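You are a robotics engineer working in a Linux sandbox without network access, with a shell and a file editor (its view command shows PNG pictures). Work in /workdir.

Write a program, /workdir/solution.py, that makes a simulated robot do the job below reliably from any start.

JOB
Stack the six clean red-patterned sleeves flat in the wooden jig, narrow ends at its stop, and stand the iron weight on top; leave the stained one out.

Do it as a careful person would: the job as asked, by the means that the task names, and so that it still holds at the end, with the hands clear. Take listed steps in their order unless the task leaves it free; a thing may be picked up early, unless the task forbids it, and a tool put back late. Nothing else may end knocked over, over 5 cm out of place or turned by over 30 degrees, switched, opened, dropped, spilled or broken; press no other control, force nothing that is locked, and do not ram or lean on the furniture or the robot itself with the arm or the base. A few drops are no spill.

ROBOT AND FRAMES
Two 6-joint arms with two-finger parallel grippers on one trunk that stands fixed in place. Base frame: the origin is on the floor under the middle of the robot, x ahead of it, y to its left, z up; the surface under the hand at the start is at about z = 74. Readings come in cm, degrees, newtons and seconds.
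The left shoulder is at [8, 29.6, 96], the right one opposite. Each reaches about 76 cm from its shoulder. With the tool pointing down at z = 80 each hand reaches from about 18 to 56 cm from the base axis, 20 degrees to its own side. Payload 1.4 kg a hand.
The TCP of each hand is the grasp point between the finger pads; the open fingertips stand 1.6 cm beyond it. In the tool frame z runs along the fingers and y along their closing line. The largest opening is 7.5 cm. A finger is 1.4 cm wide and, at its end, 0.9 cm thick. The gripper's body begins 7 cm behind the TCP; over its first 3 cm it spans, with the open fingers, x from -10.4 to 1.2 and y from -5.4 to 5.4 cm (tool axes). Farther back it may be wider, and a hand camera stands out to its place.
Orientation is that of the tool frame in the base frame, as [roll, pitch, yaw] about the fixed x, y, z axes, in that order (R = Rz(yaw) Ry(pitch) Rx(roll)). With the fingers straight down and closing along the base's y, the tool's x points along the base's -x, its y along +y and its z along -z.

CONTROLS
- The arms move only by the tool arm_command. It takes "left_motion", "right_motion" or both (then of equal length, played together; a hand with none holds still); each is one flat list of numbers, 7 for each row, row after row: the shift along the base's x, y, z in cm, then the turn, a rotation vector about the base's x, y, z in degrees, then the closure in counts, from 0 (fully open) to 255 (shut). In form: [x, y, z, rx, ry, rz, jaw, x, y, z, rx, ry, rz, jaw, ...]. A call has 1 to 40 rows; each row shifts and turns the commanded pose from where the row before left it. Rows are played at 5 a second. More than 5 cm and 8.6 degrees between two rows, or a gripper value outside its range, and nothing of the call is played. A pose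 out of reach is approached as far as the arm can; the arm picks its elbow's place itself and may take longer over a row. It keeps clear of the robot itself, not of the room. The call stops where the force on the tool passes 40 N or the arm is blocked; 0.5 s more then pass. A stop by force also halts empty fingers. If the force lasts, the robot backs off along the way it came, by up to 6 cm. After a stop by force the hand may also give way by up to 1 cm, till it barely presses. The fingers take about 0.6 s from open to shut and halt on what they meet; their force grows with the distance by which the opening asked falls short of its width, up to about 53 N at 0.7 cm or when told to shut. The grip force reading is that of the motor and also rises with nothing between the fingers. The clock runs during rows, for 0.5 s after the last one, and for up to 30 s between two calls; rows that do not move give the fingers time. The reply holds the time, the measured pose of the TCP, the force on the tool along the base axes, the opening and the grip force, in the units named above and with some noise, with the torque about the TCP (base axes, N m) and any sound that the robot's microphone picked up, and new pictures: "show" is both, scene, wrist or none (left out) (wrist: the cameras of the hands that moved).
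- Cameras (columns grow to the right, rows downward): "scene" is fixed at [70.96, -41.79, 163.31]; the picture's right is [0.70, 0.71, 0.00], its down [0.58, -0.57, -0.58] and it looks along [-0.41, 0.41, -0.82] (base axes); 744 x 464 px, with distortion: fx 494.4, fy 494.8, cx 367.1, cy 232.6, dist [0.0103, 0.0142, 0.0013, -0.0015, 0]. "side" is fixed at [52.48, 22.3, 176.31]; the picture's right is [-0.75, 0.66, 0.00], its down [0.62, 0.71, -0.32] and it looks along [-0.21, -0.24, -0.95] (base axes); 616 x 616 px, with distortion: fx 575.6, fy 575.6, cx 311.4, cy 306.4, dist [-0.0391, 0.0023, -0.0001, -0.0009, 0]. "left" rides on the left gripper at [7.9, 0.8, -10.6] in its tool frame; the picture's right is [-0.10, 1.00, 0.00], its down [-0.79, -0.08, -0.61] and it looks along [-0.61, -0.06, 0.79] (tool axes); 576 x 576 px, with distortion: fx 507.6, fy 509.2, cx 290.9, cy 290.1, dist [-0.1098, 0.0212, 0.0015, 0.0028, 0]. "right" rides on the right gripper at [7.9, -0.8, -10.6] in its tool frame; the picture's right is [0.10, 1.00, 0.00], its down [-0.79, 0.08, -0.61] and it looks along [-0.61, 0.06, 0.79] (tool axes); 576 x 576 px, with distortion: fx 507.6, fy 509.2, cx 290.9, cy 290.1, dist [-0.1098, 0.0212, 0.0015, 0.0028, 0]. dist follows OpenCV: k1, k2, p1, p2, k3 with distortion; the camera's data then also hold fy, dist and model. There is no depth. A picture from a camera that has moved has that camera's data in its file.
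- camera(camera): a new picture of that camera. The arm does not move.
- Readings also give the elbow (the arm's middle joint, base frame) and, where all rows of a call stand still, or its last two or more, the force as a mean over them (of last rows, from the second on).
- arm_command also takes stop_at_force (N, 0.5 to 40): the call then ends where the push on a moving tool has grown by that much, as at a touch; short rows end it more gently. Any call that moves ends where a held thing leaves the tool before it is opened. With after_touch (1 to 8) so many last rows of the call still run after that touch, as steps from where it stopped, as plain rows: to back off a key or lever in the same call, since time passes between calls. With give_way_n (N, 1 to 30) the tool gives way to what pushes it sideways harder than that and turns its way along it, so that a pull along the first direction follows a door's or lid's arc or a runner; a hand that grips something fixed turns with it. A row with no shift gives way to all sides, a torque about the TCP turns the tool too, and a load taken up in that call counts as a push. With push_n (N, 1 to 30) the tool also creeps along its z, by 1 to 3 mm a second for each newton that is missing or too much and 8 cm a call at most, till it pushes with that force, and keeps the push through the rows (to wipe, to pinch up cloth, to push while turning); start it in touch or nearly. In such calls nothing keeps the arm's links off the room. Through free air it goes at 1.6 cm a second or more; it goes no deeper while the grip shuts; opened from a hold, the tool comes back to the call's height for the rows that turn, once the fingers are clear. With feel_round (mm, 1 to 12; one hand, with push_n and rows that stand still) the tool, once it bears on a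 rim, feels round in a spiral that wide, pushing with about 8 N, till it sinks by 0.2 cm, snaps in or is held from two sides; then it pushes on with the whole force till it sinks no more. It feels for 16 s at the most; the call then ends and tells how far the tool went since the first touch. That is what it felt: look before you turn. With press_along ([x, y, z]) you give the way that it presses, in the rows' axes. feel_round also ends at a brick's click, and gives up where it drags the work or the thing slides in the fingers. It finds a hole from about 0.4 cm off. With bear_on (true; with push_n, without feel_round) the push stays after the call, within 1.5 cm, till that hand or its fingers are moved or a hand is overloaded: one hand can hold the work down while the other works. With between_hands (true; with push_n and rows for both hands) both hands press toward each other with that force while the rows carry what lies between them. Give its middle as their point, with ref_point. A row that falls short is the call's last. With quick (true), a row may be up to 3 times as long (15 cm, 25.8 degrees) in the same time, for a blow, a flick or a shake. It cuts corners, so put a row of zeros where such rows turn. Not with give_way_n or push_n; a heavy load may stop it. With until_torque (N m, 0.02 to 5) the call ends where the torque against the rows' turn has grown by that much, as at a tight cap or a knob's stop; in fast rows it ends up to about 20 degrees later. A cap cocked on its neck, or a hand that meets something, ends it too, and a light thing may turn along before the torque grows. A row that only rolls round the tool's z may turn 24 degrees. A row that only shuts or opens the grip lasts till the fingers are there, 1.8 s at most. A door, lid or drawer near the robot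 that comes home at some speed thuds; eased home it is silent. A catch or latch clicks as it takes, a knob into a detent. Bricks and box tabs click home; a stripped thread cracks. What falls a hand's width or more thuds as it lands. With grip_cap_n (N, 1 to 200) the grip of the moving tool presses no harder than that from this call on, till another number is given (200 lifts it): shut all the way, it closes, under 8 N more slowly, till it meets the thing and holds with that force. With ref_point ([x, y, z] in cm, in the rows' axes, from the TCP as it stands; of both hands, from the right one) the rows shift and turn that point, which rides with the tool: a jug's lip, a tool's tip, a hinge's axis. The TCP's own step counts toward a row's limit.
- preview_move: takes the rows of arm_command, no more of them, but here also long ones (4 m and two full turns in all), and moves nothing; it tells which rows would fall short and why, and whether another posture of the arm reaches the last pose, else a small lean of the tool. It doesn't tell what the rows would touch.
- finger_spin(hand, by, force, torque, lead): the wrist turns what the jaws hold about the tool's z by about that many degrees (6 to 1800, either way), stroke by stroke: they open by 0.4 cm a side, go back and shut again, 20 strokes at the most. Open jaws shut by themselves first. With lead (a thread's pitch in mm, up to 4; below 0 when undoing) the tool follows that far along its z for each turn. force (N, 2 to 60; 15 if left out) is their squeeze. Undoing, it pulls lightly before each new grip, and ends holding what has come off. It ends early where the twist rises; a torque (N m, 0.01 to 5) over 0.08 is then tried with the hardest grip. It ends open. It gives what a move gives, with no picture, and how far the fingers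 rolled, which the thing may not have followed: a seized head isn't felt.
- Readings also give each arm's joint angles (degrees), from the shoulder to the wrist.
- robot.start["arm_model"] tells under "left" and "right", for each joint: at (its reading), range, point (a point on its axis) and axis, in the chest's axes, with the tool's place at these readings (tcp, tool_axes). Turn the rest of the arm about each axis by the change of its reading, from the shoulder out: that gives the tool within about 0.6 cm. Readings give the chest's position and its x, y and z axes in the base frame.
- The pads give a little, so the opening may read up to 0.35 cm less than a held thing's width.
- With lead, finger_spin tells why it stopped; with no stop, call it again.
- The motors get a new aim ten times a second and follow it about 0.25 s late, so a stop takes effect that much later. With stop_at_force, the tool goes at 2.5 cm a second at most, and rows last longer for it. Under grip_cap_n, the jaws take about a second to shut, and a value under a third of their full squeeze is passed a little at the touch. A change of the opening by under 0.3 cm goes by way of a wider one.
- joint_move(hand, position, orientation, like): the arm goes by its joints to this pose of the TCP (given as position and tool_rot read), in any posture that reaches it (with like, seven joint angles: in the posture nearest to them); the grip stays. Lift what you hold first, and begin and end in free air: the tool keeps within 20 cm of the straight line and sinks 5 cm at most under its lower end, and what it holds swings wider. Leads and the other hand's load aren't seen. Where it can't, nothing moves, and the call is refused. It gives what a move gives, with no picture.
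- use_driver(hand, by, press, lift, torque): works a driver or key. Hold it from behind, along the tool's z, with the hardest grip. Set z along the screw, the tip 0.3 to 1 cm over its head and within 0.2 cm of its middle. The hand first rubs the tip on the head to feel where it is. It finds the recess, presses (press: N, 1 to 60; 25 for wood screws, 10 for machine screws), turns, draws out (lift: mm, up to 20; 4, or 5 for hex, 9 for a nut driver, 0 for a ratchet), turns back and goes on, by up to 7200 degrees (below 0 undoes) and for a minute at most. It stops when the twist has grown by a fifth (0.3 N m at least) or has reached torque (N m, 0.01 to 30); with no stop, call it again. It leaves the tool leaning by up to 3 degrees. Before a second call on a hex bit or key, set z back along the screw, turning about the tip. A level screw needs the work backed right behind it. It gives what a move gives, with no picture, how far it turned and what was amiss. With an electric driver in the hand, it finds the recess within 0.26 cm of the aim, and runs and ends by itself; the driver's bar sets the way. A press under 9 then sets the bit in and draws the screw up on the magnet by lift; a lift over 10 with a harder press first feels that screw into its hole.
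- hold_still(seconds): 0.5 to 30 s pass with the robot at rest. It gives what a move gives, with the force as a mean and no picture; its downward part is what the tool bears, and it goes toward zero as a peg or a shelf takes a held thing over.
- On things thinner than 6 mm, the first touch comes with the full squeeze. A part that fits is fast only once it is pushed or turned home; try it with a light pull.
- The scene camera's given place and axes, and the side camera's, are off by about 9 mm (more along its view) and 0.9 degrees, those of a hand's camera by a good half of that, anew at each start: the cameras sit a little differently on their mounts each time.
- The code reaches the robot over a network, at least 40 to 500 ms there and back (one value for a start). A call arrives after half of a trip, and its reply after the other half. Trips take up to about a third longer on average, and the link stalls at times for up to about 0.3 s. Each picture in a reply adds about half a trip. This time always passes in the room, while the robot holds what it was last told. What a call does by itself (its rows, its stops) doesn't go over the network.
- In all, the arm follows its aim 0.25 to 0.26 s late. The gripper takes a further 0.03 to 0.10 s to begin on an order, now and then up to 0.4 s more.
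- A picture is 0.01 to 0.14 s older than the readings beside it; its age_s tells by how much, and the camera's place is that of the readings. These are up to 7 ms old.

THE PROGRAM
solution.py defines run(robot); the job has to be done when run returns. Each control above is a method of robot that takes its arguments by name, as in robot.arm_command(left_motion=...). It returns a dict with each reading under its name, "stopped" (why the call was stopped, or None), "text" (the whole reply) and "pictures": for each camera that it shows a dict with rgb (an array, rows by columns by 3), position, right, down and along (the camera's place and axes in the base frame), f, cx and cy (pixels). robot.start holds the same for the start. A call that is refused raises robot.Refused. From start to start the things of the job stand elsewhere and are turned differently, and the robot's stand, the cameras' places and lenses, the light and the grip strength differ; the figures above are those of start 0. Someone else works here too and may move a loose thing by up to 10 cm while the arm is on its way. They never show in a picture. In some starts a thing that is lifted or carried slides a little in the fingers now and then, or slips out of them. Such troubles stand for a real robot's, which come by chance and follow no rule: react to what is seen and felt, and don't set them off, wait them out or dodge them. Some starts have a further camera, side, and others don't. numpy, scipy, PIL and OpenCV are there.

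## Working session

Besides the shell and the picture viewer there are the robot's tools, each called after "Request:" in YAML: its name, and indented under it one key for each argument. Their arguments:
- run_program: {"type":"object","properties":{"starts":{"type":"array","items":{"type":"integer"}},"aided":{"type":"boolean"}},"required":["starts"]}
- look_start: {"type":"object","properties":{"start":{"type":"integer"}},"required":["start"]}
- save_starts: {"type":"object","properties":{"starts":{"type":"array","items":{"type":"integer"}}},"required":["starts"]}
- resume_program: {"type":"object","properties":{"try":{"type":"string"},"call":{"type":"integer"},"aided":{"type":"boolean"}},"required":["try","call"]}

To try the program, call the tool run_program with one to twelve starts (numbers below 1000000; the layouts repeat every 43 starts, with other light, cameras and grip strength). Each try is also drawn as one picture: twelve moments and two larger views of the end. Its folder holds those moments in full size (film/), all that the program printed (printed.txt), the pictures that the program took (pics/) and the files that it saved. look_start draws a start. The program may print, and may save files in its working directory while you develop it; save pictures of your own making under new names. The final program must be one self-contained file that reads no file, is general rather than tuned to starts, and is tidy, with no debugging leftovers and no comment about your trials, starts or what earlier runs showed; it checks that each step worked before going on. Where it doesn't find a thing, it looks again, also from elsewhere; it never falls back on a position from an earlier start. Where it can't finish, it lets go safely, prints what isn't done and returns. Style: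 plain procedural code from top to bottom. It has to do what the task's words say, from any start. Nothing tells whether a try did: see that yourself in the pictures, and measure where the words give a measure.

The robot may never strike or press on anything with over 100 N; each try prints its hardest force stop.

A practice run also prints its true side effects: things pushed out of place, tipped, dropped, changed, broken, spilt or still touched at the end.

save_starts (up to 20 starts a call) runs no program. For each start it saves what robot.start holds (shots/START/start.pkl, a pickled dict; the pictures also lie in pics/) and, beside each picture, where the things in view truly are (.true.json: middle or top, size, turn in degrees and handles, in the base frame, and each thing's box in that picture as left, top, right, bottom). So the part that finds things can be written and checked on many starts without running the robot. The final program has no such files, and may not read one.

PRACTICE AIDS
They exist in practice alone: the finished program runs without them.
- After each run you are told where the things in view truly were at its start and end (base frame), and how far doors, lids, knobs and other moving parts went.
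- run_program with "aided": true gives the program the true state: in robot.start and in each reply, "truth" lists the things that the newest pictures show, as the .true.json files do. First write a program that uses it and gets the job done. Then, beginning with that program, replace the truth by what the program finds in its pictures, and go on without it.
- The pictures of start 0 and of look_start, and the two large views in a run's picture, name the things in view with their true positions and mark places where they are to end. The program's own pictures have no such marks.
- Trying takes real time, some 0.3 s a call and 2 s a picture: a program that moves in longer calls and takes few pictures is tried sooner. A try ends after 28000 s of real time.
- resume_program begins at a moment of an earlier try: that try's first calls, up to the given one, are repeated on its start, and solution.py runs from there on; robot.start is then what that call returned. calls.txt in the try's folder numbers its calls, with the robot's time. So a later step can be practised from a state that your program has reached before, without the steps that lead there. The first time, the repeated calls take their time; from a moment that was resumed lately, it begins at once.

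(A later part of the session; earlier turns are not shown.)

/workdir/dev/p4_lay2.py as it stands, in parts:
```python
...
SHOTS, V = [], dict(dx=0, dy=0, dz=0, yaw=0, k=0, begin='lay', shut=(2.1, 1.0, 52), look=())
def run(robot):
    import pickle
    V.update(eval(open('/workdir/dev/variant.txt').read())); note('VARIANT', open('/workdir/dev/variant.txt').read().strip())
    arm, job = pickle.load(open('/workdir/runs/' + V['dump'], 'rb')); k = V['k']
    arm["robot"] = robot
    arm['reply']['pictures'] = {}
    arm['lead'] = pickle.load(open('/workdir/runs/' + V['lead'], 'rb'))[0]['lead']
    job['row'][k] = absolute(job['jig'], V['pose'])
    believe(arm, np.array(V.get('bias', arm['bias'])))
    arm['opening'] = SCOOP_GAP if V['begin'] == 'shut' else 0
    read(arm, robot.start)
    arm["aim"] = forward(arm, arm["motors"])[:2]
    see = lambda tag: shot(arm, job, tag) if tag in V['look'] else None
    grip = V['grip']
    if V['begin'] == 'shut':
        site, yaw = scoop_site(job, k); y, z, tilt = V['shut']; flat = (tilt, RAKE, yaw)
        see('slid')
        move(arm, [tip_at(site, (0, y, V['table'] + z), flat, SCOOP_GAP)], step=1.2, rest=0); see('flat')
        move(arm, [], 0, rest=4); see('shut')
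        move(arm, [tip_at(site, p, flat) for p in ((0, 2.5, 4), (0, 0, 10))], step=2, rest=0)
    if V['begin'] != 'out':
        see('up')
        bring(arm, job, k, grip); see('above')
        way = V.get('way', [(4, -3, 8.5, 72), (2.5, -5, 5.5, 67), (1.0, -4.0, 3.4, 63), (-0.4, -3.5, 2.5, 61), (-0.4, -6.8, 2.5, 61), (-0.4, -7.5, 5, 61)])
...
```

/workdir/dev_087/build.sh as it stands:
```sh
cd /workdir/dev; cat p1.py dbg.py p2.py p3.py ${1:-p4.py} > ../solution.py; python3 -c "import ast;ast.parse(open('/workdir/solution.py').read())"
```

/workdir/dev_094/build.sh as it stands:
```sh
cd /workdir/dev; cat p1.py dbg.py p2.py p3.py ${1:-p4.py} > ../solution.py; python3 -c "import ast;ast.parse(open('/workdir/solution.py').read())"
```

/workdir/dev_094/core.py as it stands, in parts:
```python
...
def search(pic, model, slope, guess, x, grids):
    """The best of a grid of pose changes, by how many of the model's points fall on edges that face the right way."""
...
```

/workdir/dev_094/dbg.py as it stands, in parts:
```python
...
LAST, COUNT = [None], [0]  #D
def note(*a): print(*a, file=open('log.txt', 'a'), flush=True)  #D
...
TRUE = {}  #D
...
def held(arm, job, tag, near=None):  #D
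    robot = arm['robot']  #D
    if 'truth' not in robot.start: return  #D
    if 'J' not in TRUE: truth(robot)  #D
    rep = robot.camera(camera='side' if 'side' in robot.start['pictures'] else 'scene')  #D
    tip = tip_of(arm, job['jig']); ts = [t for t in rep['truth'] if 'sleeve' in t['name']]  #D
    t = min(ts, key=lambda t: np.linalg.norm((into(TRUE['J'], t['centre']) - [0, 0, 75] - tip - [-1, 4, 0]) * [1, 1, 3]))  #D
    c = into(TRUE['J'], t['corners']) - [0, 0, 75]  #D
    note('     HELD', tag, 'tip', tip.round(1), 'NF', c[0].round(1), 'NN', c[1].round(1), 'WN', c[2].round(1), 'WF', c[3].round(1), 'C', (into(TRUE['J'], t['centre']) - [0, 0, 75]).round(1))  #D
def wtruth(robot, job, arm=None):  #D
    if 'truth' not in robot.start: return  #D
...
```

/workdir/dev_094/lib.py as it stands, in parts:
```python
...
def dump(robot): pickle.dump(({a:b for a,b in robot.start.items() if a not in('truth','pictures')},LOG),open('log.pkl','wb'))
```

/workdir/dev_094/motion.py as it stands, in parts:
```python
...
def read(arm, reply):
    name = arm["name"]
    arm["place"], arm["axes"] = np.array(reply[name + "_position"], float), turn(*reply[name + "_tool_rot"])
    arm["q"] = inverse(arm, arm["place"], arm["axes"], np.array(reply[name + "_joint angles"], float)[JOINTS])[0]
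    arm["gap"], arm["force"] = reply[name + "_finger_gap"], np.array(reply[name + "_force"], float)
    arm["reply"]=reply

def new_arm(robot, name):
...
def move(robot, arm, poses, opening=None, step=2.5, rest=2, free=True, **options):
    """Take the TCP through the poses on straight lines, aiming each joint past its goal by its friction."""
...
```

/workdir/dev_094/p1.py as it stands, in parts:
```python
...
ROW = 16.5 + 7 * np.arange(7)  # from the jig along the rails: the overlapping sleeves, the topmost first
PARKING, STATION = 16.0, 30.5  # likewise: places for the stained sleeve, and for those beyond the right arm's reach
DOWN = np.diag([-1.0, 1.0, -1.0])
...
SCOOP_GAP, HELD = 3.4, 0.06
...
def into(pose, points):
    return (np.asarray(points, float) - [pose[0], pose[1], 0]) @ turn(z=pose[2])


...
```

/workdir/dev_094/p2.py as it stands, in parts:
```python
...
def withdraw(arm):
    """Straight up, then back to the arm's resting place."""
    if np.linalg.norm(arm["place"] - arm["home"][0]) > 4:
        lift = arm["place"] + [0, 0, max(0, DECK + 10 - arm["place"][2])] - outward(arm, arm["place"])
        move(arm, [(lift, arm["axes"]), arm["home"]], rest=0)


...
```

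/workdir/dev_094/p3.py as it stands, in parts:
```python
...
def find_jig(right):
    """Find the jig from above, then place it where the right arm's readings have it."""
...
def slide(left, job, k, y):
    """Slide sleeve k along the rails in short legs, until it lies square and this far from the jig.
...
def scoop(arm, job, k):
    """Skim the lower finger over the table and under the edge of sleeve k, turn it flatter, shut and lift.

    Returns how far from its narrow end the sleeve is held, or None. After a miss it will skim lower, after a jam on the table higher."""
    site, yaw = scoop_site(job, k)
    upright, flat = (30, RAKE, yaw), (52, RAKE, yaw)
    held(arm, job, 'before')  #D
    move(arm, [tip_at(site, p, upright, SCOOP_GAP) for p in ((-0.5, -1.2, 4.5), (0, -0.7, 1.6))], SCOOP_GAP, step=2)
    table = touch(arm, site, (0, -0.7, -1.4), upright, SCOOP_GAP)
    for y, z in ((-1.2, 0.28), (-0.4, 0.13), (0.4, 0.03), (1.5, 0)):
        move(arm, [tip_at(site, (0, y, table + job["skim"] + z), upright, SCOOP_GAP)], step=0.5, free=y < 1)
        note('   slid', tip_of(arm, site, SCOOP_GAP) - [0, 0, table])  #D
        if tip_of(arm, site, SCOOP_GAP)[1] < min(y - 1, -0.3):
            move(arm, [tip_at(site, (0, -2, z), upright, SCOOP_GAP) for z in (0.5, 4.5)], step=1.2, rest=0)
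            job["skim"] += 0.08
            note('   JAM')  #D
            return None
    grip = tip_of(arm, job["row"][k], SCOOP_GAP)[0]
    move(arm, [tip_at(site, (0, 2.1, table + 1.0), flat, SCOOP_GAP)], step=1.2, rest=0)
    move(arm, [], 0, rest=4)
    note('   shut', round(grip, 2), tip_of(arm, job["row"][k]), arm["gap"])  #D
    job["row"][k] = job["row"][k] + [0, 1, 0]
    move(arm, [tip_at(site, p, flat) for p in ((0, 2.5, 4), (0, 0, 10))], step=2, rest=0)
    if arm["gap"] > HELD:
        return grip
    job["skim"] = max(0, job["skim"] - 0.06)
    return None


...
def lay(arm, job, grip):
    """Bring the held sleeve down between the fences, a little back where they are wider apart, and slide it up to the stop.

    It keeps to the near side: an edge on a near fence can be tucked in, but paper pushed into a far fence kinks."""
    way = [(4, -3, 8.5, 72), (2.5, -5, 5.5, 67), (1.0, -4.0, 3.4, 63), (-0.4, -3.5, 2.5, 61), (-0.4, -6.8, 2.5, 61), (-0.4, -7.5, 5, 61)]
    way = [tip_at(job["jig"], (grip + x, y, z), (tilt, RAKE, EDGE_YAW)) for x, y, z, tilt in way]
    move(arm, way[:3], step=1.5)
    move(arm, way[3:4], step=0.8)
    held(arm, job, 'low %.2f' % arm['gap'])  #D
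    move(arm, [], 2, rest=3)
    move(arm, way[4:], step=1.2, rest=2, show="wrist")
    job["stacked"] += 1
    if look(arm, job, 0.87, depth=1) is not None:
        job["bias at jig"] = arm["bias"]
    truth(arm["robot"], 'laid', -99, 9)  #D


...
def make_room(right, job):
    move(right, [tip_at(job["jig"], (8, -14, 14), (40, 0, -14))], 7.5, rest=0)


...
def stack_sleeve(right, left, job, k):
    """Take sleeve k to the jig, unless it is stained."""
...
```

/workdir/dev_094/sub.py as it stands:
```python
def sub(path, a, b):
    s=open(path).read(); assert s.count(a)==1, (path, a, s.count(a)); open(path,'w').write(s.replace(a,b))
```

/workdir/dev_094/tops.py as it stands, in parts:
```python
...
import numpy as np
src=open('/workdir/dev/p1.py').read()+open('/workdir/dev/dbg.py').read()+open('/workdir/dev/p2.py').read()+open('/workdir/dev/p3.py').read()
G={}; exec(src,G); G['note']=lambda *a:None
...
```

View /workdir/dev/a.jpg

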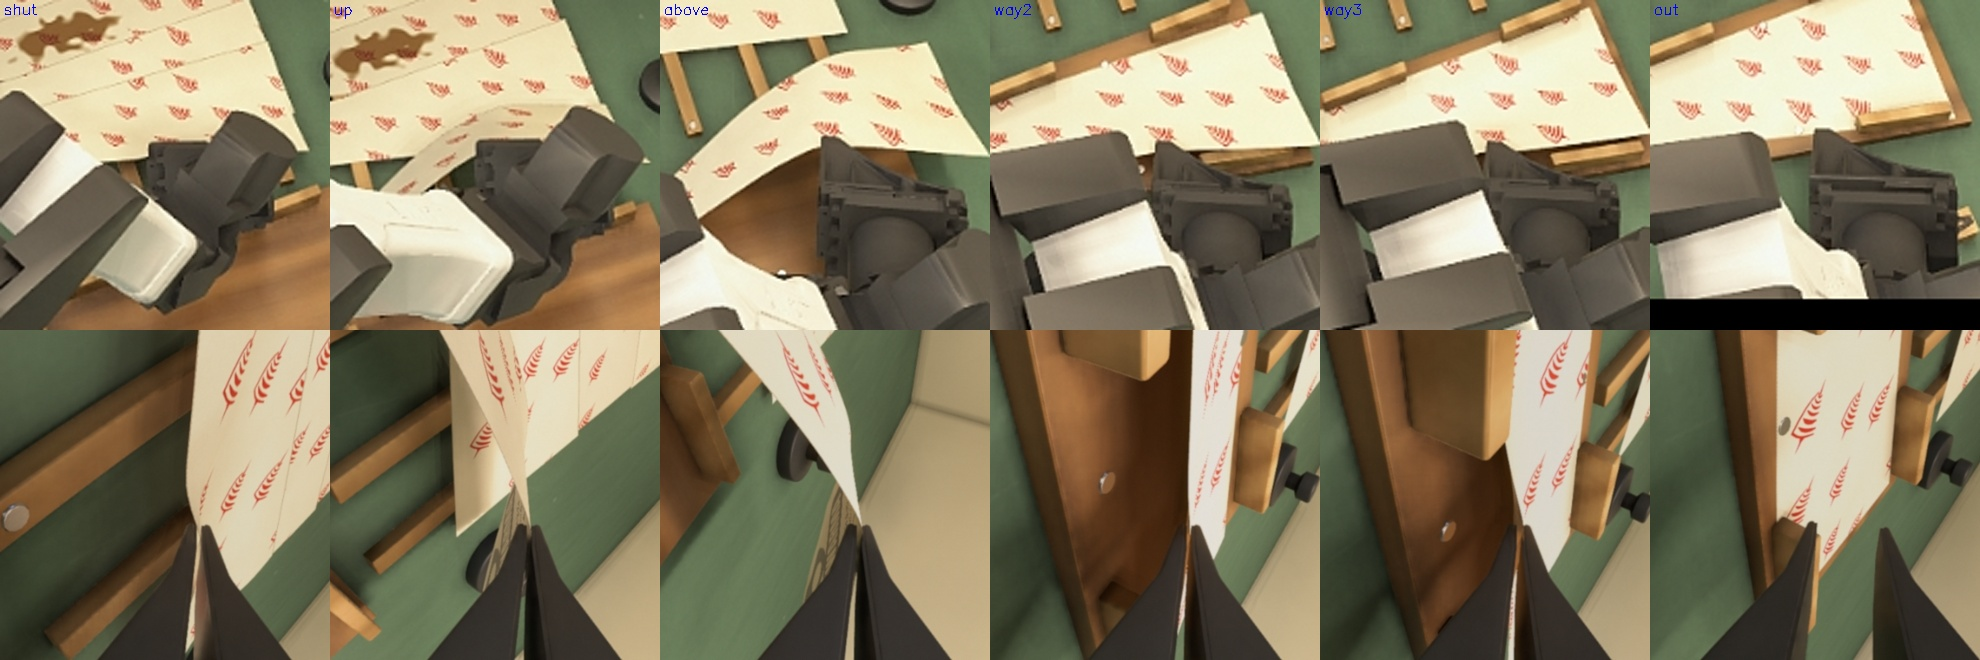

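```bash
cd /workdir; python3 - <<'EOF'
import sys; sys.path.insert(0,'dev')
from sub import sub
sub('dev/dbg.py',"""    c = into(TRUE['J'], t['corners']) - [0, 0, 75]  #D
    note('     HELD', tag, 'tip', tip.round(1), 'NF', c[0].round(1), 'NN', c[1].round(1), 'WN', c[2].round(1), 'WF', c[3].round(1), 'C', (into(TRUE['J'], t['centre']) - [0, 0, 75]).round(1))  #D
""","""    c = into(TRUE['J'], t['corners']) - [0, 0, 75]; c = sorted(c.round(1), key=lambda p: (p[0] > c[:, 0].mean(), p[1]))  #D
    note('     HELD', tag, 'tip', tip.round(1), 'NN', c[0], 'NF', c[1], 'WN', c[2], 'WF', c[3], 'C', (into(TRUE['J'], t['centre']) - [0, 0, 75]).round(1), 'top %.1f' % (t['top_z'] - 75))  #D
    if tag[:3] in ('way', 'low', 'shu'): COUNT[0] += 1; cv2.imwrite('v%02d_%s.jpg' % (COUNT[0], tag[:4].strip()), robot.camera(camera='right')['pictures']['right']['rgb'][..., ::-1])  #D
""")
sub('dev/p3.py',"""    move(arm, way[:3], step=1.5)
""","""    move(arm, way[:3], step=1.5)
    held(arm, job, 'way2')  #D
""")
sub('dev/p3.py',"""    job["row"][k] = job["row"][k] + [0, 1, 0]
""","""    held(arm, job, 'shut')  #D
    job["row"][k] = job["row"][k] + [0, 1, 0]
""")
open('dev/p4_stack.py','w').write('''

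def run(robot):
    right, left = new_arm(robot, "right", (27, -45, 98)), new_arm(robot, "left", (30, 29, 98))
    withdraw(left)
    withdraw(right)
    job = find_jig(right)
    left["home"] = np.array([32, job["jig"][1] + 54, 99]), DOWN
    withdraw(left)
    for k in range(len(ROW)):
        note('SLEEVE', k)
        stack_sleeve(right, left, job, k)
        if k in job["row"] and k < len(ROW) - 1:
            make_room(right, job)
            slide(left, job, k, PARKING)
''')
EOF
sh dev/build.sh p4_stack.py
```

```text
(no output)
```

Request:
run_program:
  starts: [142,155,112,130,111,98,135,143]
  aided: true

```text
start 142: the program ran to its end; ended at 416 s after 293 calls; force stops 0; side effects: none; picture: runs/098_start142/film.png
truly, at the start (base frame, cm): red-patterned sleeve middle [43.4, 49.2, 75.0]; red-patterned sleeve middle [43.7, 41.9, 75.0]; red-patterned sleeve middle [44.0, 35.1, 75.0]; red-patterned sleeve middle [43.4, 27.9, 75.0]; red-patterned sleeve middle [44.0, 14.0, 75.0]; red-patterned sleeve middle [43.4, 6.9, 75.0]; round iron weight middle [64.6, 9.7, 76.3], turned 29.0 degrees; steel printing frame middle [36.0, -44.5, 74.9], turned -90.0 degrees; red locking key middle [33.5, -27.0, 75.0], turned -83.0 degrees; red locking key middle [41.5, -27.0, 75.0], turned -98.0 degrees; letter r block middle [52.8, -38.0, 75.2], turned -96.0 degrees; stained red-patterned sleeve middle [43.7, 21.2, 75.0]; spit picture block middle [52.8, -31.5, 75.2], turned -2.0 degrees; letter a block middle [52.8, -25.0, 75.2], turned -87.0 degrees; yellow spacing bar middle [38.5, -62.0, 74.6], turned 2.0 degrees; letter a block middle [60.5, -36.1, 75.2], turned 88.0 degrees
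truly, at the end (base frame, cm): red-patterned sleeve middle [43.5, -9.8, 75.6]; red-patterned sleeve middle [43.5, -9.8, 75.5]; red-patterned sleeve middle [43.4, -9.5, 75.4]; red-patterned sleeve middle [43.4, -9.5, 75.4]; red-patterned sleeve middle [43.5, -9.9, 75.3]; red-patterned sleeve middle [43.4, -9.3, 75.2]; round iron weight middle [64.6, 9.7, 76.3], turned 29.0 degrees; red locking key middle [33.5, -27.0, 75.0], turned -83.0 degrees; red locking key middle [41.5, -27.0, 75.0], turned -98.0 degrees; stained red-patterned sleeve middle [43.0, 6.3, 75.0]; letter a block middle [52.8, -25.0, 75.2], turned -87.0 degrees; spit picture block middle [52.8, -31.5, 75.2], turned -2.0 degrees; letter m block middle [60.5, -25.0, 75.2], turned -94.0 degrees; steel printing frame middle [36.0, -44.5, 74.9], turned -90.0 degrees; letter r block middle [52.8, -38.0, 75.2], turned -96.0 degrees; letter o block middle [60.5, -30.5, 75.2], turned -85.0 degrees

start 155: the program ran to its end; ended at 392 s after 285 calls; force stops 0; side effects: none; picture: runs/098_start155/film.png
truly, at the start (base frame, cm): red-patterned sleeve middle [43.4, 39.2, 75.0]; red-patterned sleeve middle [43.7, 31.9, 75.0]; red-patterned sleeve middle [44.0, 25.1, 75.0]; red-patterned sleeve middle [43.4, 17.9, 75.0]; red-patterned sleeve middle [44.0, 3.9, 75.0]; red-patterned sleeve middle [43.4, -3.2, 75.0]; round iron weight middle [61.7, -17.9, 76.3], turned -45.0 degrees; red locking key middle [33.5, -37.0, 75.0], turned -83.0 degrees; steel printing frame middle [36.0, -54.5, 74.9], turned -90.0 degrees; stained red-patterned sleeve middle [43.7, 11.1, 75.0]; red locking key middle [41.5, -37.0, 75.0], turned -98.0 degrees; spit picture block middle [52.8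, -41.5, 75.2], turned -2.0 degrees; letter r block middle [52.8, -48.0, 75.2], turned -96.0 degrees; letter a block middle [52.8, -35.0, 75.2], turned -87.0 degrees; letter a block middle [60.5, -46.1, 75.2], turned 88.0 degrees; letter o block middle [60.5, -40.6, 75.2], turned -85.0 degrees
truly, at the end (base frame, cm): red-patterned sleeve middle [43.6, -19.6, 75.5]; red-patterned sleeve middle [43.4, -19.5, 75.5]; red-patterned sleeve middle [43.4, -19.7, 75.4]; red-patterned sleeve middle [43.4, -19.9, 75.3]; red-patterned sleeve middle [43.7, -19.8, 75.2]; round iron weight middle [61.7, -17.9, 76.3], turned -45.0 degrees; red locking key middle [33.5, -37.0, 75.0], turned -83.0 degrees; red locking key middle [41.5, -37.0, 75.0], turned -98.0 degrees; letter a block middle [52.8, -35.0, 75.2], turned -87.0 degrees; stained red-patterned sleeve middle [43.1, -3.3, 75.0]; spit picture block middle [52.8, -41.5, 75.2], turned -2.0 degrees; letter m block middle [60.5, -35.0, 75.2], turned -94.0 degrees; steel printing frame middle [36.0, -54.5, 74.9], turned -90.0 degrees; letter r block middle [52.8, -48.0, 75.2], turned -96.0 degrees; letter o block middle [60.5, -40.6, 75.2], turned -85.0 degrees; letter a block middle [60.5, -46.1, 75.2], turned 88.0 degrees

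start 112: the program ran to its end; ended at 379 s after 273 calls; force stops 0; side effects: none; picture: runs/098_start112/film.png
truly, at the start (base frame, cm): red-patterned sleeve middle [43.4, 39.2, 75.0]; red-patterned sleeve middle [43.7, 31.9, 75.0]; red-patterned sleeve middle [44.0, 25.1, 75.0]; red-patterned sleeve middle [43.4, 17.9, 75.0]; red-patterned sleeve middle [44.0, 3.9, 75.0]; red-patterned sleeve middle [43.4, -3.2, 75.0]; round iron weight middle [61.7, -17.9, 76.3], turned -45.0 degrees; red locking key middle [33.5, -37.0, 75.0], turned -83.0 degrees; steel printing frame middle [36.0, -54.5, 74.9], turned -90.0 degrees; red locking key middle [41.5, -37.0, 75.0], turned -98.0 degrees; stained red-patterned sleeve middle [43.7, 11.1, 75.0]; spit picture block middle [52.8, -41.5, 75.2], turned -2.0 degrees; letter r block middle [52.8, -48.0, 75.2], turned -96.0 degrees; letter a block middle [52.8, -35.0, 75.2], turned -87.0 degrees; yellow spacing bar middle [38.5, -72.0, 74.6], turned 2.0 degrees; letter a block middle [60.5, -46.1, 75.2], turned 88.0 degrees
truly, at the end (base frame, cm): red-patterned sleeve middle [43.6, -19.9, 75.6]; red-patterned sleeve middle [43.4, -19.6, 75.5]; red-patterned sleeve middle [43.5, -19.6, 75.4]; red-patterned sleeve middle [43.5, -19.8, 75.4]; red-patterned sleeve middle [43.5, -19.9, 75.3]; red-patterned sleeve middle [43.4, -19.9, 75.2]; round iron weight middle [61.7, -17.9, 76.3], turned -45.0 degrees; red locking key middle [33.5, -37.0, 75.0], turned -83.0 degrees; red locking key middle [41.5, -37.0, 75.0], turned -98.0 degrees; stained red-patterned sleeve middle [42.9, -3.6, 75.0]; letter a block middle [52.8, -35.0, 75.2], turned -87.0 degrees; spit picture block middle [52.8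, -41.5, 75.2], turned -2.0 degrees; letter m block middle [60.5, -35.0, 75.2], turned -94.0 degrees; steel printing frame middle [36.0, -54.5, 74.9], turned -90.0 degrees; letter r block middle [52.8, -48.0, 75.2], turned -96.0 degrees; letter o block middle [60.5, -40.6, 75.2], turned -85.0 degrees

start 130: the program ran to its end; ended at 406 s after 287 calls; force stops 0; side effects: none; picture: runs/098_start130/film.png
truly, at the start (base frame, cm): red-patterned sleeve middle [43.4, 39.2, 75.0]; red-patterned sleeve middle [43.7, 31.9, 75.0]; red-patterned sleeve middle [44.0, 25.1, 75.0]; red-patterned sleeve middle [43.4, 17.9, 75.0]; red-patterned sleeve middle [44.0, 3.9, 75.0]; red-patterned sleeve middle [43.4, -3.2, 75.0]; round iron weight middle [63.7, -15.8, 76.3], turned -60.0 degrees; red locking key middle [33.5, -37.0, 75.0], turned -83.0 degrees; stained red-patterned sleeve middle [43.7, 11.1, 75.0]; steel printing frame middle [36.0, -54.5, 74.9], turned -90.0 degrees; red locking key middle [41.5, -37.0, 75.0], turned -98.0 degrees; spit picture block middle [52.8, -41.5, 75.2], turned -2.0 degrees; letter r block middle [52.8, -48.0, 75.2], turned -96.0 degrees; letter a block middle [52.8, -35.0, 75.2], turned -87.0 degrees; yellow spacing bar middle [38.5, -72.0, 74.6], turned 2.0 degrees; letter a block middle [60.5, -46.1, 75.2], turned 88.0 degrees
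truly, at the end (base frame, cm): red-patterned sleeve middle [43.6, -20.0, 75.6]; red-patterned sleeve middle [43.5, -19.7, 75.5]; red-patterned sleeve middle [43.5, -19.4, 75.4]; red-patterned sleeve middle [43.5, -19.9, 75.3]; red-patterned sleeve middle [43.4, -19.9, 75.2]; round iron weight middle [63.7, -15.8, 76.3], turned -60.0 degrees; red locking key middle [33.5, -37.0, 75.0], turned -83.0 degrees; red locking key middle [41.5, -37.0, 75.0], turned -98.0 degrees; stained red-patterned sleeve middle [43.4, -3.9, 75.0]; letter a block middle [52.8, -35.0, 75.2], turned -87.0 degrees; spit picture block middle [52.8, -41.5, 75.2], turned -2.0 degrees; letter m block middle [60.5, -35.0, 75.2], turned -94.0 degrees; steel printing frame middle [36.0, -54.5, 74.9], turned -90.0 degrees; letter r block middle [52.8, -48.0, 75.2], turned -96.0 degrees; letter o block middle [60.5, -40.6, 75.2], turned -85.0 degrees; letter a block middle [60.5, -46.1, 75.2], turned 88.0 degrees

start 111: the program ran to its end; ended at 440 s after 286 calls; force stops 0; side effects: none; picture: runs/098_start111/film.png
truly, at the start (base frame, cm): red-patterned sleeve middle [43.4, 44.2, 75.0]; red-patterned sleeve middle [43.7, 36.9, 75.0]; red-patterned sleeve middle [44.0, 30.1, 75.0]; red-patterned sleeve middle [43.4, 22.9, 75.0]; red-patterned sleeve middle [44.0, 9.0, 75.0]; red-patterned sleeve middle [43.4, 1.9, 75.0]; round iron weight middle [63.6, -21.0, 76.3], turned 118.0 degrees; stained red-patterned sleeve middle [43.7, 16.2, 75.0]; steel printing frame middle [36.0, -49.5, 74.9], turned -90.0 degrees; red locking key middle [33.5, -32.0, 75.0], turned -83.0 degrees; red locking key middle [41.5, -32.0, 75.0], turned -98.0 degrees; letter r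 block middle [52.8, -43.0, 75.2], turned -96.0 degrees; spit picture block middle [52.8, -36.5, 75.2], turned -2.0 degrees; letter a block middle [52.8, -30.0, 75.2], turned -87.0 degrees; yellow spacing bar middle [38.5, -67.0, 74.6], turned 2.0 degrees; letter a block middle [60.5, -41.1, 75.2], turned 88.0 degrees
truly, at the end (base frame, cm): red-patterned sleeve middle [43.5, -14.7, 75.8]; red-patterned sleeve middle [43.6, -15.0, 75.5]; red-patterned sleeve middle [43.5, -14.9, 75.4]; red-patterned sleeve middle [43.4, -15.0, 75.4]; red-patterned sleeve middle [43.4, -15.0, 75.3]; red-patterned sleeve middle [43.5, -14.6, 75.2]; round iron weight middle [63.6, -21.0, 76.3], turned 118.0 degrees; red locking key middle [33.5, -32.0, 75.0], turned -83.0 degrees; red locking key middle [41.5, -32.0, 75.0], turned -98.0 degrees; stained red-patterned sleeve middle [42.9, 1.7, 75.0]; letter a block middle [52.8, -30.0, 75.2], turned -87.0 degrees; spit picture block middle [52.8, -36.5, 75.2], turned -2.0 degrees; letter m block middle [60.5, -30.0, 75.2], turned -94.0 degrees; steel printing frame middle [36.0, -49.5, 74.9], turned -90.0 degrees; letter r block middle [52.8, -43.0, 75.2], turned -96.0 degrees; letter o block middle [60.5, -35.5, 75.2], turned -85.0 degrees

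start 98: the program ran to its end; ended at 419 s after 251 calls; force stops 0; side effects: none; picture: runs/098_start98/film.png
truly, at the start (base frame, cm): red-patterned sleeve middle [33.4, 34.2, 75.0]; red-patterned sleeve middle [33.7, 26.9, 75.0]; red-patterned sleeve middle [34.0, 20.1, 75.0]; red-patterned sleeve middle [33.4, 12.9, 75.0]; red-patterned sleeve middle [34.0, -1.1, 75.0]; red-patterned sleeve middle [33.4, -8.2, 75.0]; round iron weight middle [59.0, -15.3, 76.3], turned -180.0 degrees; red locking key middle [23.5, -42.0, 75.0], turned -83.0 degrees; red locking key middle [31.5, -42.0, 75.0], turned -98.0 degrees; stained red-patterned sleeve middle [33.7, 6.1, 75.0]; steel printing frame middle [26.0, -59.5, 74.9], turned -90.0 degrees; spit picture block middle [42.8, -46.5, 75.2], turned -2.0 degrees; letter a block middle [42.8, -40.0, 75.2], turned -87.0 degrees; letter r block middle [42.8, -53.0, 75.2], turned -96.0 degrees; letter o block middle [50.5, -45.6, 75.2], turned -85.0 degrees; letter m block middle [50.5, -40.0, 75.2], turned -94.0 degrees
truly, at the end (base frame, cm): red-patterned sleeve middle [33.5, -24.8, 75.5]; red-patterned sleeve middle [33.4, -24.4, 75.5]; red-patterned sleeve middle [33.4, -24.7, 75.4]; red-patterned sleeve middle [33.5, -24.7, 75.4]; red-patterned sleeve middle [33.5, -24.8, 75.3]; red-patterned sleeve middle [33.6, -24.3, 75.2]; round iron weight middle [59.0, -15.3, 76.3], turned -180.0 degrees; red locking key middle [23.5, -42.0, 75.0], turned -83.0 degrees; red locking key middle [31.5, -42.0, 75.0], turned -98.0 degrees; stained red-patterned sleeve middle [33.0, -8.6, 75.0]; letter a block middle [42.8, -40.0, 75.2], turned -87.0 degrees; spit picture block middle [42.8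, -46.5, 75.2], turned -2.0 degrees; letter m block middle [50.5, -40.0, 75.2], turned -94.0 degrees; steel printing frame middle [26.0, -59.5, 74.9], turned -90.0 degrees; letter r block middle [42.8, -53.0, 75.2], turned -96.0 degrees; letter o block middle [50.5, -45.6, 75.2], turned -85.0 degrees

start 135: the program ran to its end; ended at 559 s after 304 calls; force stops 0; side effects: none; picture: runs/098_start135/film.png
truly, at the start (base frame, cm): red-patterned sleeve middle [38.4, 39.2, 75.0]; red-patterned sleeve middle [38.7, 31.9, 75.0]; red-patterned sleeve middle [39.0, 25.1, 75.0]; red-patterned sleeve middle [38.4, 17.9, 75.0]; red-patterned sleeve middle [39.0, 4.0, 75.0]; red-patterned sleeve middle [38.4, -3.1, 75.0]; round iron weight middle [63.2, -19.2, 76.3], turned -78.0 degrees; red locking key middle [28.5, -37.0, 75.0], turned -83.0 degrees; steel printing frame middle [31.0, -54.5, 74.9], turned -90.0 degrees; red locking key middle [36.5, -37.0, 75.0], turned -98.0 degrees; spit picture block middle [47.8, -41.5, 75.2], turned -2.0 degrees; letter r block middle [47.8, -48.0, 75.2], turned -96.0 degrees; stained red-patterned sleeve middle [38.7, 11.2, 75.0]; letter a block middle [47.8, -35.0, 75.2], turned -87.0 degrees; letter a block middle [55.5, -46.1, 75.2], turned 88.0 degrees; letter o block middle [55.5, -40.5, 75.2], turned -85.0 degrees
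truly, at the end (base frame, cm): red-patterned sleeve middle [38.6, -19.6, 75.9]; red-patterned sleeve middle [38.8, -19.6, 75.5]; red-patterned sleeve middle [38.4, -19.5, 75.4]; red-patterned sleeve middle [38.5, -19.5, 75.4]; red-patterned sleeve middle [38.5, -19.6, 75.3]; red-patterned sleeve middle [38.4, -19.0, 75.2]; round iron weight middle [63.2, -19.2, 76.3], turned -78.0 degrees; red locking key middle [28.5, -37.0, 75.0], turned -83.0 degrees; red locking key middle [36.5, -37.0, 75.0], turned -98.0 degrees; letter a block middle [47.8, -35.0, 75.2], turned -87.0 degrees; stained red-patterned sleeve middle [38.2, -3.6, 75.0]; spit picture block middle [47.8, -41.5, 75.2], turned -2.0 degrees; letter m block middle [55.5, -35.0, 75.2], turned -94.0 degrees; steel printing frame middle [31.0, -54.5, 74.9], turned -90.0 degrees; letter r block middle [47.8, -48.0, 75.2], turned -96.0 degrees; letter o block middle [55.5, -40.5, 75.2], turned -85.0 degrees

start 143: the program ran to its end; ended at 431 s after 285 calls; force stops 0; side effects: none; picture: runs/098_start143/film.png
truly, at the start (base frame, cm): red-patterned sleeve middle [38.4, 44.2, 75.0]; red-patterned sleeve middle [38.7, 36.9, 75.0]; red-patterned sleeve middle [39.0, 30.1, 75.0]; red-patterned sleeve middle [38.4, 22.9, 75.0]; red-patterned sleeve middle [39.0, 9.0, 75.0]; red-patterned sleeve middle [38.4, 1.9, 75.0]; round iron weight middle [66.6, -4.7, 76.3], turned -130.0 degrees; red locking key middle [28.5, -32.0, 75.0], turned -83.0 degrees; steel printing frame middle [31.0, -49.5, 74.9], turned -90.0 degrees; red locking key middle [36.5, -32.0, 75.0], turned -98.0 degrees; stained red-patterned sleeve middle [38.7, 16.2, 75.0]; letter r block middle [47.8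, -43.0, 75.2], turned -96.0 degrees; spit picture block middle [47.8, -36.5, 75.2], turned -2.0 degrees; letter a block middle [47.8, -30.0, 75.2], turned -87.0 degrees; letter a block middle [55.5, -41.1, 75.2], turned 88.0 degrees; letter o block middle [55.5, -35.5, 75.2], turned -85.0 degrees
truly, at the end (base frame, cm): red-patterned sleeve middle [38.5, -14.9, 75.8]; red-patterned sleeve middle [38.5, -14.3, 75.5]; red-patterned sleeve middle [38.5, -14.6, 75.4]; red-patterned sleeve middle [38.5, -14.8, 75.4]; red-patterned sleeve middle [38.5, -14.8, 75.3]; round iron weight middle [66.6, -4.7, 76.3], turned -130.0 degrees; red locking key middle [28.5, -32.0, 75.0], turned -83.0 degrees; red locking key middle [36.5, -32.0, 75.0], turned -98.0 degrees; letter a block middle [47.8, -30.0, 75.2], turned -87.0 degrees; stained red-patterned sleeve middle [38.2, 1.6, 75.0]; spit picture block middle [47.8, -36.5, 75.2], turned -2.0 degrees; letter m block middle [55.5, -30.0, 75.2], turned -94.0 degrees; steel printing frame middle [31.0, -49.5, 74.9], turned -90.0 degrees; letter o block middle [55.5, -35.5, 75.2], turned -85.0 degrees
```

```bash
cd /workdir; cat > dev/heldstats.py <<'EOF'
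import glob,re,sys,numpy as np,pickle
np.set_printoptions(precision=1,suppress=True,linewidth=220)
num=lambda s:[float(x) for x in re.findall(r'-?\d+\.?\d*(?:e-?\d+)?',s)]
R=[]
for pat in sys.argv[1:]:
  for run in sorted(glob.glob('/workdir/runs/'+pat)):
    L=open(run+'/log.txt').read(); n=0
    for part in L.split('SLEEVE ')[1:]:
        if 'HELD low' not in part: continue
        n+=1; r={'tag':run.split('/')[-1][1:3]+'/'+run.split('start')[-1]+'.'+part[0],'n':n}
        for st in ('before','shut','way2','low'):
            m=re.findall(r'HELD %s.*?tip(.*)'%st,part)[-1]; v=num(m); r[st]=np.array(v[:18]).reshape(6,3)
        m=re.search(r'TRUE laid(.*)',part); zs=[float(z) for z in re.findall(r'z(-?\d+\.\d)',m[1])]; r['top']=max(zs or [0])-0.1*n-0.2
        r['shutlog']=num(re.findall(r'   shut (.*)',part)[-1]); r['touch']=num(re.findall(r'touch \[(.*?)\]',part[:part.rindex('   shut ')])[-1])[2]
        r['cov']=max(num(re.search(r'faults (\[.*?\])',part)[1])); R.append(r)
yaw=lambda c:np.degrees(np.arctan2(*((c[3]+c[4]-c[1]-c[2])[1::-1])))
for r in R:
    w,l=r['way2'],r['low']
    print('%-9s top %.1f %s dz %.1f gap %.2f | yaw %4.1f %4.1f %4.1f | w2 NF %.1f WF %.1f | low tip %s NN %s NF %s WN %s WF %s'%(r['tag'],r['top'],'n' if r['cov']>0.3 else ' ',r['shutlog'][3]-r['touch'],r['shutlog'][4],yaw(r['shut'])-yaw(r['before']),yaw(w),yaw(l),w[2,1],w[4,1],l[0],l[1],l[2][:2],l[3][1:],l[4][1:]))
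pickle.dump(R,open('/workdir/dev/held_rows.pkl','wb'))
EOF
python3 dev/heldstats.py '098_*'
```

```text
98/111.0  top -0.0   dz 2.0 gap 0.13 | yaw -1.0  0.5 -1.8 | w2 NF 1.8 WF 5.2 | low tip [14.9 -3.6  2.4] NN [-0.1 -2.5  0.9] NF [-0.1  3.1] WN [-6.5  1.6] WF [5.4 0.2]
98/111.1  top 0.0   dz 2.3 gap 0.16 | yaw -0.6  0.2 -0.6 | w2 NF 1.4 WF 4.7 | low tip [14.8 -3.5  2.6] NN [-0.  -2.9  1.9] NF [0.1 2.4] WN [-6.4  2.5] WF [5.3 0.3]
98/111.3  top -0.1   dz 2.4 gap 0.17 | yaw  1.1  0.7 -0.1 | w2 NF 1.3 WF 4.8 | low tip [14.9 -3.6  2.5] NN [-0.  -3.1  1.8] NF [0.1 2.3] WN [-6.3  2.8] WF [5.4 0.3]
98/111.4  top -0.1   dz 2.0 gap 0.12 | yaw  0.9  1.0  0.4 | w2 NF 1.2 WF 4.9 | low tip [15.3 -3.7  2.6] NN [ 0.4 -3.3  1.9] NF [0.3 2. ] WN [-6.3  2.8] WF [5.4 0.3]
98/111.5  top -0.1   dz 2.5 gap 0.13 | yaw  0.3  1.6  0.7 | w2 NF 1.1 WF 5.0 | low tip [15.2 -3.6  2.6] NN [ 0.2 -3.4  1.8] NF [0.1 2. ] WN [-6.2  2.5] WF [5.5 0.3]
98/111.6  top 0.7   dz 2.0 gap 0.15 | yaw  1.2  1.0  1.9 | w2 NF 1.5 WF 5.1 | low tip [15.1 -3.6  2.7] NN [ 0.2 -3.6  2.5] NF [-0.1  1.9] WN [-5.9  1.5] WF [6.  0.5]
98/112.0  top -0.0   dz 2.3 gap 0.17 | yaw -0.7  0.1 -0.4 | w2 NF 1.6 WF 4.8 | low tip [14.9 -3.6  2.4] NN [-0.1 -3.   1.2] NF [-0.1  2.5] WN [-6.3  2.6] WF [5.4 0.2]
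98/112.1  top 0.0   dz 2.1 gap 0.14 | yaw  2.1  1.2  0.4 | w2 NF 0.9 WF 4.6 | low tip [14.8 -3.5  2.7] NN [ 0.2 -3.4  2. ] NF [0.2 1.9] WN [-6.4  2.6] WF [5.3 0.2]
98/112.3  top 0.1   dz 2.0 gap 0.17 | yaw -1.1 -0.4 -0.6 | w2 NF 1.5 WF 4.4 | low tip [15.3 -3.5  2.6] NN [ 0.2 -3.   1.6] NF [0.3 2.4] WN [-6.4  2.8] WF [5.2 0.3]
98/112.4  top -0.0   dz 2.0 gap 0.16 | yaw  0.2  0.2 -0.3 | w2 NF 1.6 WF 4.8 | low tip [15.2 -3.6  2.5] NN [ 0.1 -2.9  1.8] NF [0.1 2.5] WN [-6.2  2.9] WF [5.5 0.3]
98/112.5  top -0.1   dz 2.2 gap 0.15 | yaw  0.7 -0.1 -1.4 | w2 NF 1.9 WF 4.9 | low tip [15.1 -3.6  2.6] NN [-0.1 -2.6  1.7] NF [-0.   2.8] WN [-6.4  2.5] WF [5.3 0.4]
98/112.6  top -0.1   dz 2.0 gap 0.15 | yaw  0.4 -0.1 -0.8 | w2 NF 1.9 WF 4.9 | low tip [15.2 -3.6  2.6] NN [ 0.1 -2.8  1.6] NF [0.1 2.6] WN [-6.3  2.9] WF [5.4 0.4]
98/130.0  top -0.0   dz 2.0 gap 0.15 | yaw -1.4 -1.0 -1.4 | w2 NF 2.2 WF 4.9 | low tip [15.1 -3.5  2.6] NN [ 0.1 -2.5  1.6] NF [0.3 2.9] WN [-6.3  2.7] WF [5.4 0.2]
98/130.1  top 0.0   dz 2.3 gap 0.17 | yaw  0.1  0.4  0.1 | w2 NF 1.2 WF 4.6 | low tip [15.2 -3.6  2.6] NN [ 0.5 -3.2  2. ] NF [0.5 2.2] WN [-6.3  2.9] WF [5.4 0.2]
98/130.3  top -0.1   dz 2.1 gap 0.14 | yaw -1.7  0.9 -0.1 | w2 NF 1.7 WF 5.3 | low tip [15.1 -3.6  2.5] NN [-0.  -2.8  1.6] NF [-0.   2.6] WN [-6.   2.4] WF [5.7 0.3]
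98/130.4  top -0.0   dz 2.4 gap 0.10 | yaw  1.5  2.5 -0.5 | w2 NF 1.2 WF 5.5 | low tip [15.2 -3.5  2.6] NN [-0.1 -2.5  2.9] NF [-0.1  2.4] WN [-6.2  1.5] WF [5.6 0.3]
98/130.5  top -0.1   dz 2.3 gap 0.16 | yaw -0.1 -0.0 -1.0 | w2 NF 1.8 WF 4.8 | low tip [15.2 -3.5  2.6] NN [ 0.2 -2.6  2. ] NF [0.3 2.7] WN [-6.2  3.2] WF [5.4 0.4]
98/130.6  top -0.2   dz 1.9 gap 0.17 | yaw  0.1  0.5 -0.2 | w2 NF 1.7 WF 5.0 | low tip [15.3 -3.6  2.6] NN [ 0.1 -2.9  1.9] NF [0.1 2.5] WN [-6.1  3.1] WF [5.5 0.4]
98/135.0  top -0.0   dz 2.0 gap 0.08 | yaw  3.2  2.4 -0.6 | w2 NF 1.8 WF 6.1 | low tip [15.2 -3.5  2.4] NN [-0.1 -2.3  2.1] NF [-0.1  3. ] WN [-5.9  1.1] WF [6.  0.2]
98/135.1  top 0.0   dz 2.3 gap 0.13 | yaw -0.5 -0.4 -0.9 | w2 NF 1.6 WF 4.5 | low tip [14.9 -3.5  2.4] NN [ 0.3 -2.8  1.8] NF [0.4 2.6] WN [-6.4  2.5] WF [5.4 0.3]
98/135.3  top -0.0   dz 1.9 gap 0.13 | yaw  0.1  1.3 -0.4 | w2 NF 1.3 WF 5.0 | low tip [15.2 -3.5  2.6] NN [-0.1 -2.8  1.6] NF [-0.1  2.6] WN [-6.2  1.9] WF [5.6 0.3]
98/135.4  top -0.1   dz 2.3 gap 0.18 | yaw -1.1 -1.8 -2.3 | w2 NF 2.3 WF 4.6 | low tip [14.9 -3.5  2.6] NN [ 0.4 -2.3  1.5] NF [0.6 3.1] WN [-6.5  2.5] WF [5.2 0.4]
98/135.5  top -0.1   dz 2.3 gap 0.13 | yaw  0.1  0.0 -0.3 | w2 NF 1.8 WF 5.0 | low tip [14.8 -3.5  2.6] NN [ 0.2 -2.6  2. ] NF [0.2 2.8] WN [-5.9  2.5] WF [5.8 0.4]
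98/135.6  top 0.9   dz 2.1 gap 0.15 | yaw  0.6  3.7  2.8 | w2 NF 1.1 WF 5.9 | low tip [15.3 -3.5  2.7] NN [ 0.3 -3.4  2.4] NF [-0.   1.8] WN [-5.3  3.5] WF [6.3 0.6]
98/142.0  top -0.0   dz 2.3 gap 0.14 | yaw -0.3  1.5  0.0 | w2 NF 2.0 WF 5.8 | low tip [15.  -3.5  2.2] NN [ 0.1 -2.4  1.6] NF [-0.  3.] WN [-5.6  2.1] WF [6.2 0.2]
98/142.1  top 0.0   dz 2.1 gap 0.15 | yaw  0.1  0.1 -0.2 | w2 NF 1.4 WF 4.6 | low tip [14.9 -3.6  2.7] NN [-0.  -3.3  2.1] NF [-0.  2.] WN [-6.5  3.4] WF [5.  0.3]
98/142.3  top -0.1   dz 2.5 gap 0.16 | yaw -1.5 -0.4 -1.6 | w2 NF 1.8 WF 4.7 | low tip [14.9 -3.4  2.5] NN [-0.  -2.4  1.9] NF [0.1 2.9] WN [-6.3  3.1] WF [5.3 0.3]
98/142.4  top -0.0   dz 2.8 gap 0.17 | yaw -0.1 -1.2 -1.8 | w2 NF 2.1 WF 4.6 | low tip [15.1 -3.5  2.7] NN [-0.1 -2.6  1.4] NF [-0.1  2.9] WN [-6.5  3.3] WF [5.1 0.4]
98/142.5  top 2.3 n dz 2.6 gap 0.16 | yaw -0.5 -1.7 -2.3 | w2 NF 1.9 WF 4.3 | low tip [15.2 -3.6  2.6] NN [-0.1 -2.7  1.9] NF [0.1 2.7] WN [-6.8  3.6] WF [4.7 0.4]
98/142.6  top -0.1   dz 2.4 gap 0.16 | yaw  1.8  1.5 -0.5 | w2 NF 1.6 WF 5.5 | low tip [15.3 -3.6  2.7] NN [-0.1 -2.8  1.5] NF [-0.1  2.7] WN [-6.2  2.4] WF [5.6 0.4]
98/143.0  top -0.0   dz 2.1 gap 0.13 | yaw -1.7 -0.3 -1.0 | w2 NF 2.0 WF 4.9 | low tip [15.2 -3.5  2.6] NN [-0.1 -2.6  1.7] NF [-0.   2.8] WN [-6.2  3. ] WF [5.5 0.2]
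98/143.1  top 0.0   dz 2.1 gap 0.14 | yaw -0.6 -0.3 -1.4 | w2 NF 1.7 WF 4.7 | low tip [14.9 -3.5  2.7] NN [ 0.5 -2.8  2. ] NF [0.6 2.5] WN [-6.6  3.1] WF [5.  0.3]
98/143.3  top -0.1   dz 2.8 gap 0.18 | yaw -0.0  1.1  0.6 | w2 NF 1.8 WF 5.5 | low tip [15.1 -3.6  2.9] NN [ 0.2 -3.   2. ] NF [0.1 2.3] WN [-5.8  3.2] WF [5.7 0.3]
98/143.4  top -0.1   dz 2.0 gap 0.15 | yaw -1.6 -1.4 -1.9 | w2 NF 2.0 WF 4.5 | low tip [15.2 -3.6  2.6] NN [ 0.2 -2.6  1.8] NF [0.4 2.8] WN [-6.6  3. ] WF [5.  0.3]
98/143.5  top -0.2   dz 2.2 gap 0.17 | yaw  0.0  1.5  0.5 | w2 NF 1.6 WF 5.5 | low tip [15.1 -3.6  2.7] NN [-0.  -2.9  2.1] NF [-0.1  2.4] WN [-5.9  2.2] WF [5.9 0.3]
98/143.6  top 0.5   dz 2.2 gap 0.17 | yaw  0.1  1.4  1.4 | w2 NF 1.2 WF 5.1 | low tip [15.  -3.5  2.5] NN [-0.  -3.3  2.8] NF [-0.1  2. ] WN [-5.9  3. ] WF [5.9 0.5]
98/155.0  top -0.0   dz 2.0 gap 0.17 | yaw -0.0  2.0  0.9 | w2 NF 1.7 WF 5.8 | low tip [15.6 -3.5  2.5] NN [ 0.1 -3.1  1.9] NF [0.1 2.3] WN [-5.8  2.9] WF [5.8 0.2]
98/155.1  top 0.0   dz 2.2 gap 0.13 | yaw  0.7  2.4  1.0 | w2 NF 1.1 WF 5.4 | low tip [14.6 -3.3  2.4] NN [ 0.1 -3.2  1.8] NF [-0.   2.1] WN [-6.   2.3] WF [5.8 0.3]
98/155.3  top -0.1   dz 2.6 gap 0.13 | yaw -3.1 -1.8 -3.0 | w2 NF 2.2 WF 4.5 | low tip [15.3 -3.4  2.4] NN [ 0.2 -2.1  1.9] NF [0.5 3.3] WN [-6.6  3.2] WF [5.  0.3]
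98/155.4  top -0.1   dz 2.0 gap 0.14 | yaw -1.2 -0.9 -1.9 | w2 NF 2.2 WF 5.0 | low tip [15.  -3.4  2.5] NN [ 0.2 -2.3  1.9] NF [0.4 3. ] WN [-6.4  2.9] WF [5.3 0.3]
98/155.5  top -0.2   dz 1.9 gap 0.16 | yaw -0.2 -0.0 -1.2 | w2 NF 2.1 WF 5.2 | low tip [15.1 -3.5  2.4] NN [-0.1 -2.4  1.6] NF [-0.   3.1] WN [-6.   2.8] WF [5.6 0.4]
98/155.6  top -0.2   dz 1.8 gap 0.15 | yaw -1.6 -1.6 -3.1 | w2 NF 2.4 WF 4.7 | low tip [15.  -3.4  2.4] NN [-0.1 -2.2  1.7] NF [-0.   3.2] WN [-6.8  2.7] WF [4.9 0.5]
98/98.0   top -0.0   dz 2.1 gap 0.17 | yaw -0.9 -0.4 -1.0 | w2 NF 2.2 WF 5.2 | low tip [15.  -3.3  2.4] NN [ 0.2 -2.2  1.7] NF [0.3 3.1] WN [-5.9  2.2] WF [5.9 0.2]
98/98.1   top 0.1   dz 2.1 gap 0.14 | yaw -0.3  1.3 -0.5 | w2 NF 1.2 WF 5.0 | low tip [14.5 -3.5  2.5] NN [-0.1 -3.   2.3] NF [-0.1  2.2] WN [-6.5  2.3] WF [5.2 0.3]
98/98.3   top -0.0   dz 2.2 gap 0.16 | yaw -0.7  0.2 -1.0 | w2 NF 1.5 WF 4.7 | low tip [15.1 -3.5  2.6] NN [-0.1 -2.8  1.7] NF [-0.1  2.6] WN [-6.4  2.6] WF [5.3 0.3]
98/98.4   top -0.1   dz 2.0 gap 0.17 | yaw -0.9  0.5 -1.2 | w2 NF 1.5 WF 4.9 | low tip [14.5 -3.5  2.5] NN [-0.1 -2.8  1.9] NF [-0.1  2.6] WN [-6.5  2.2] WF [5.2 0.3]
98/98.5   top -0.1   dz 2.1 gap 0.14 | yaw -1.0 -0.3 -1.4 | w2 NF 2.0 WF 5.0 | low tip [15.  -3.5  2.5] NN [-0.1 -2.6  1.1] NF [-0.   2.9] WN [-6.4  2.5] WF [5.4 0.4]
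98/98.6   top -0.2   dz 2.0 gap 0.13 | yaw -1.1 -0.4 -1.2 | w2 NF 1.9 WF 4.8 | low tip [15.1 -3.5  2.5] NN [-0.  -2.5  1.8] NF [0.1 2.9] WN [-6.2  2.9] WF [5.5 0.4]
```

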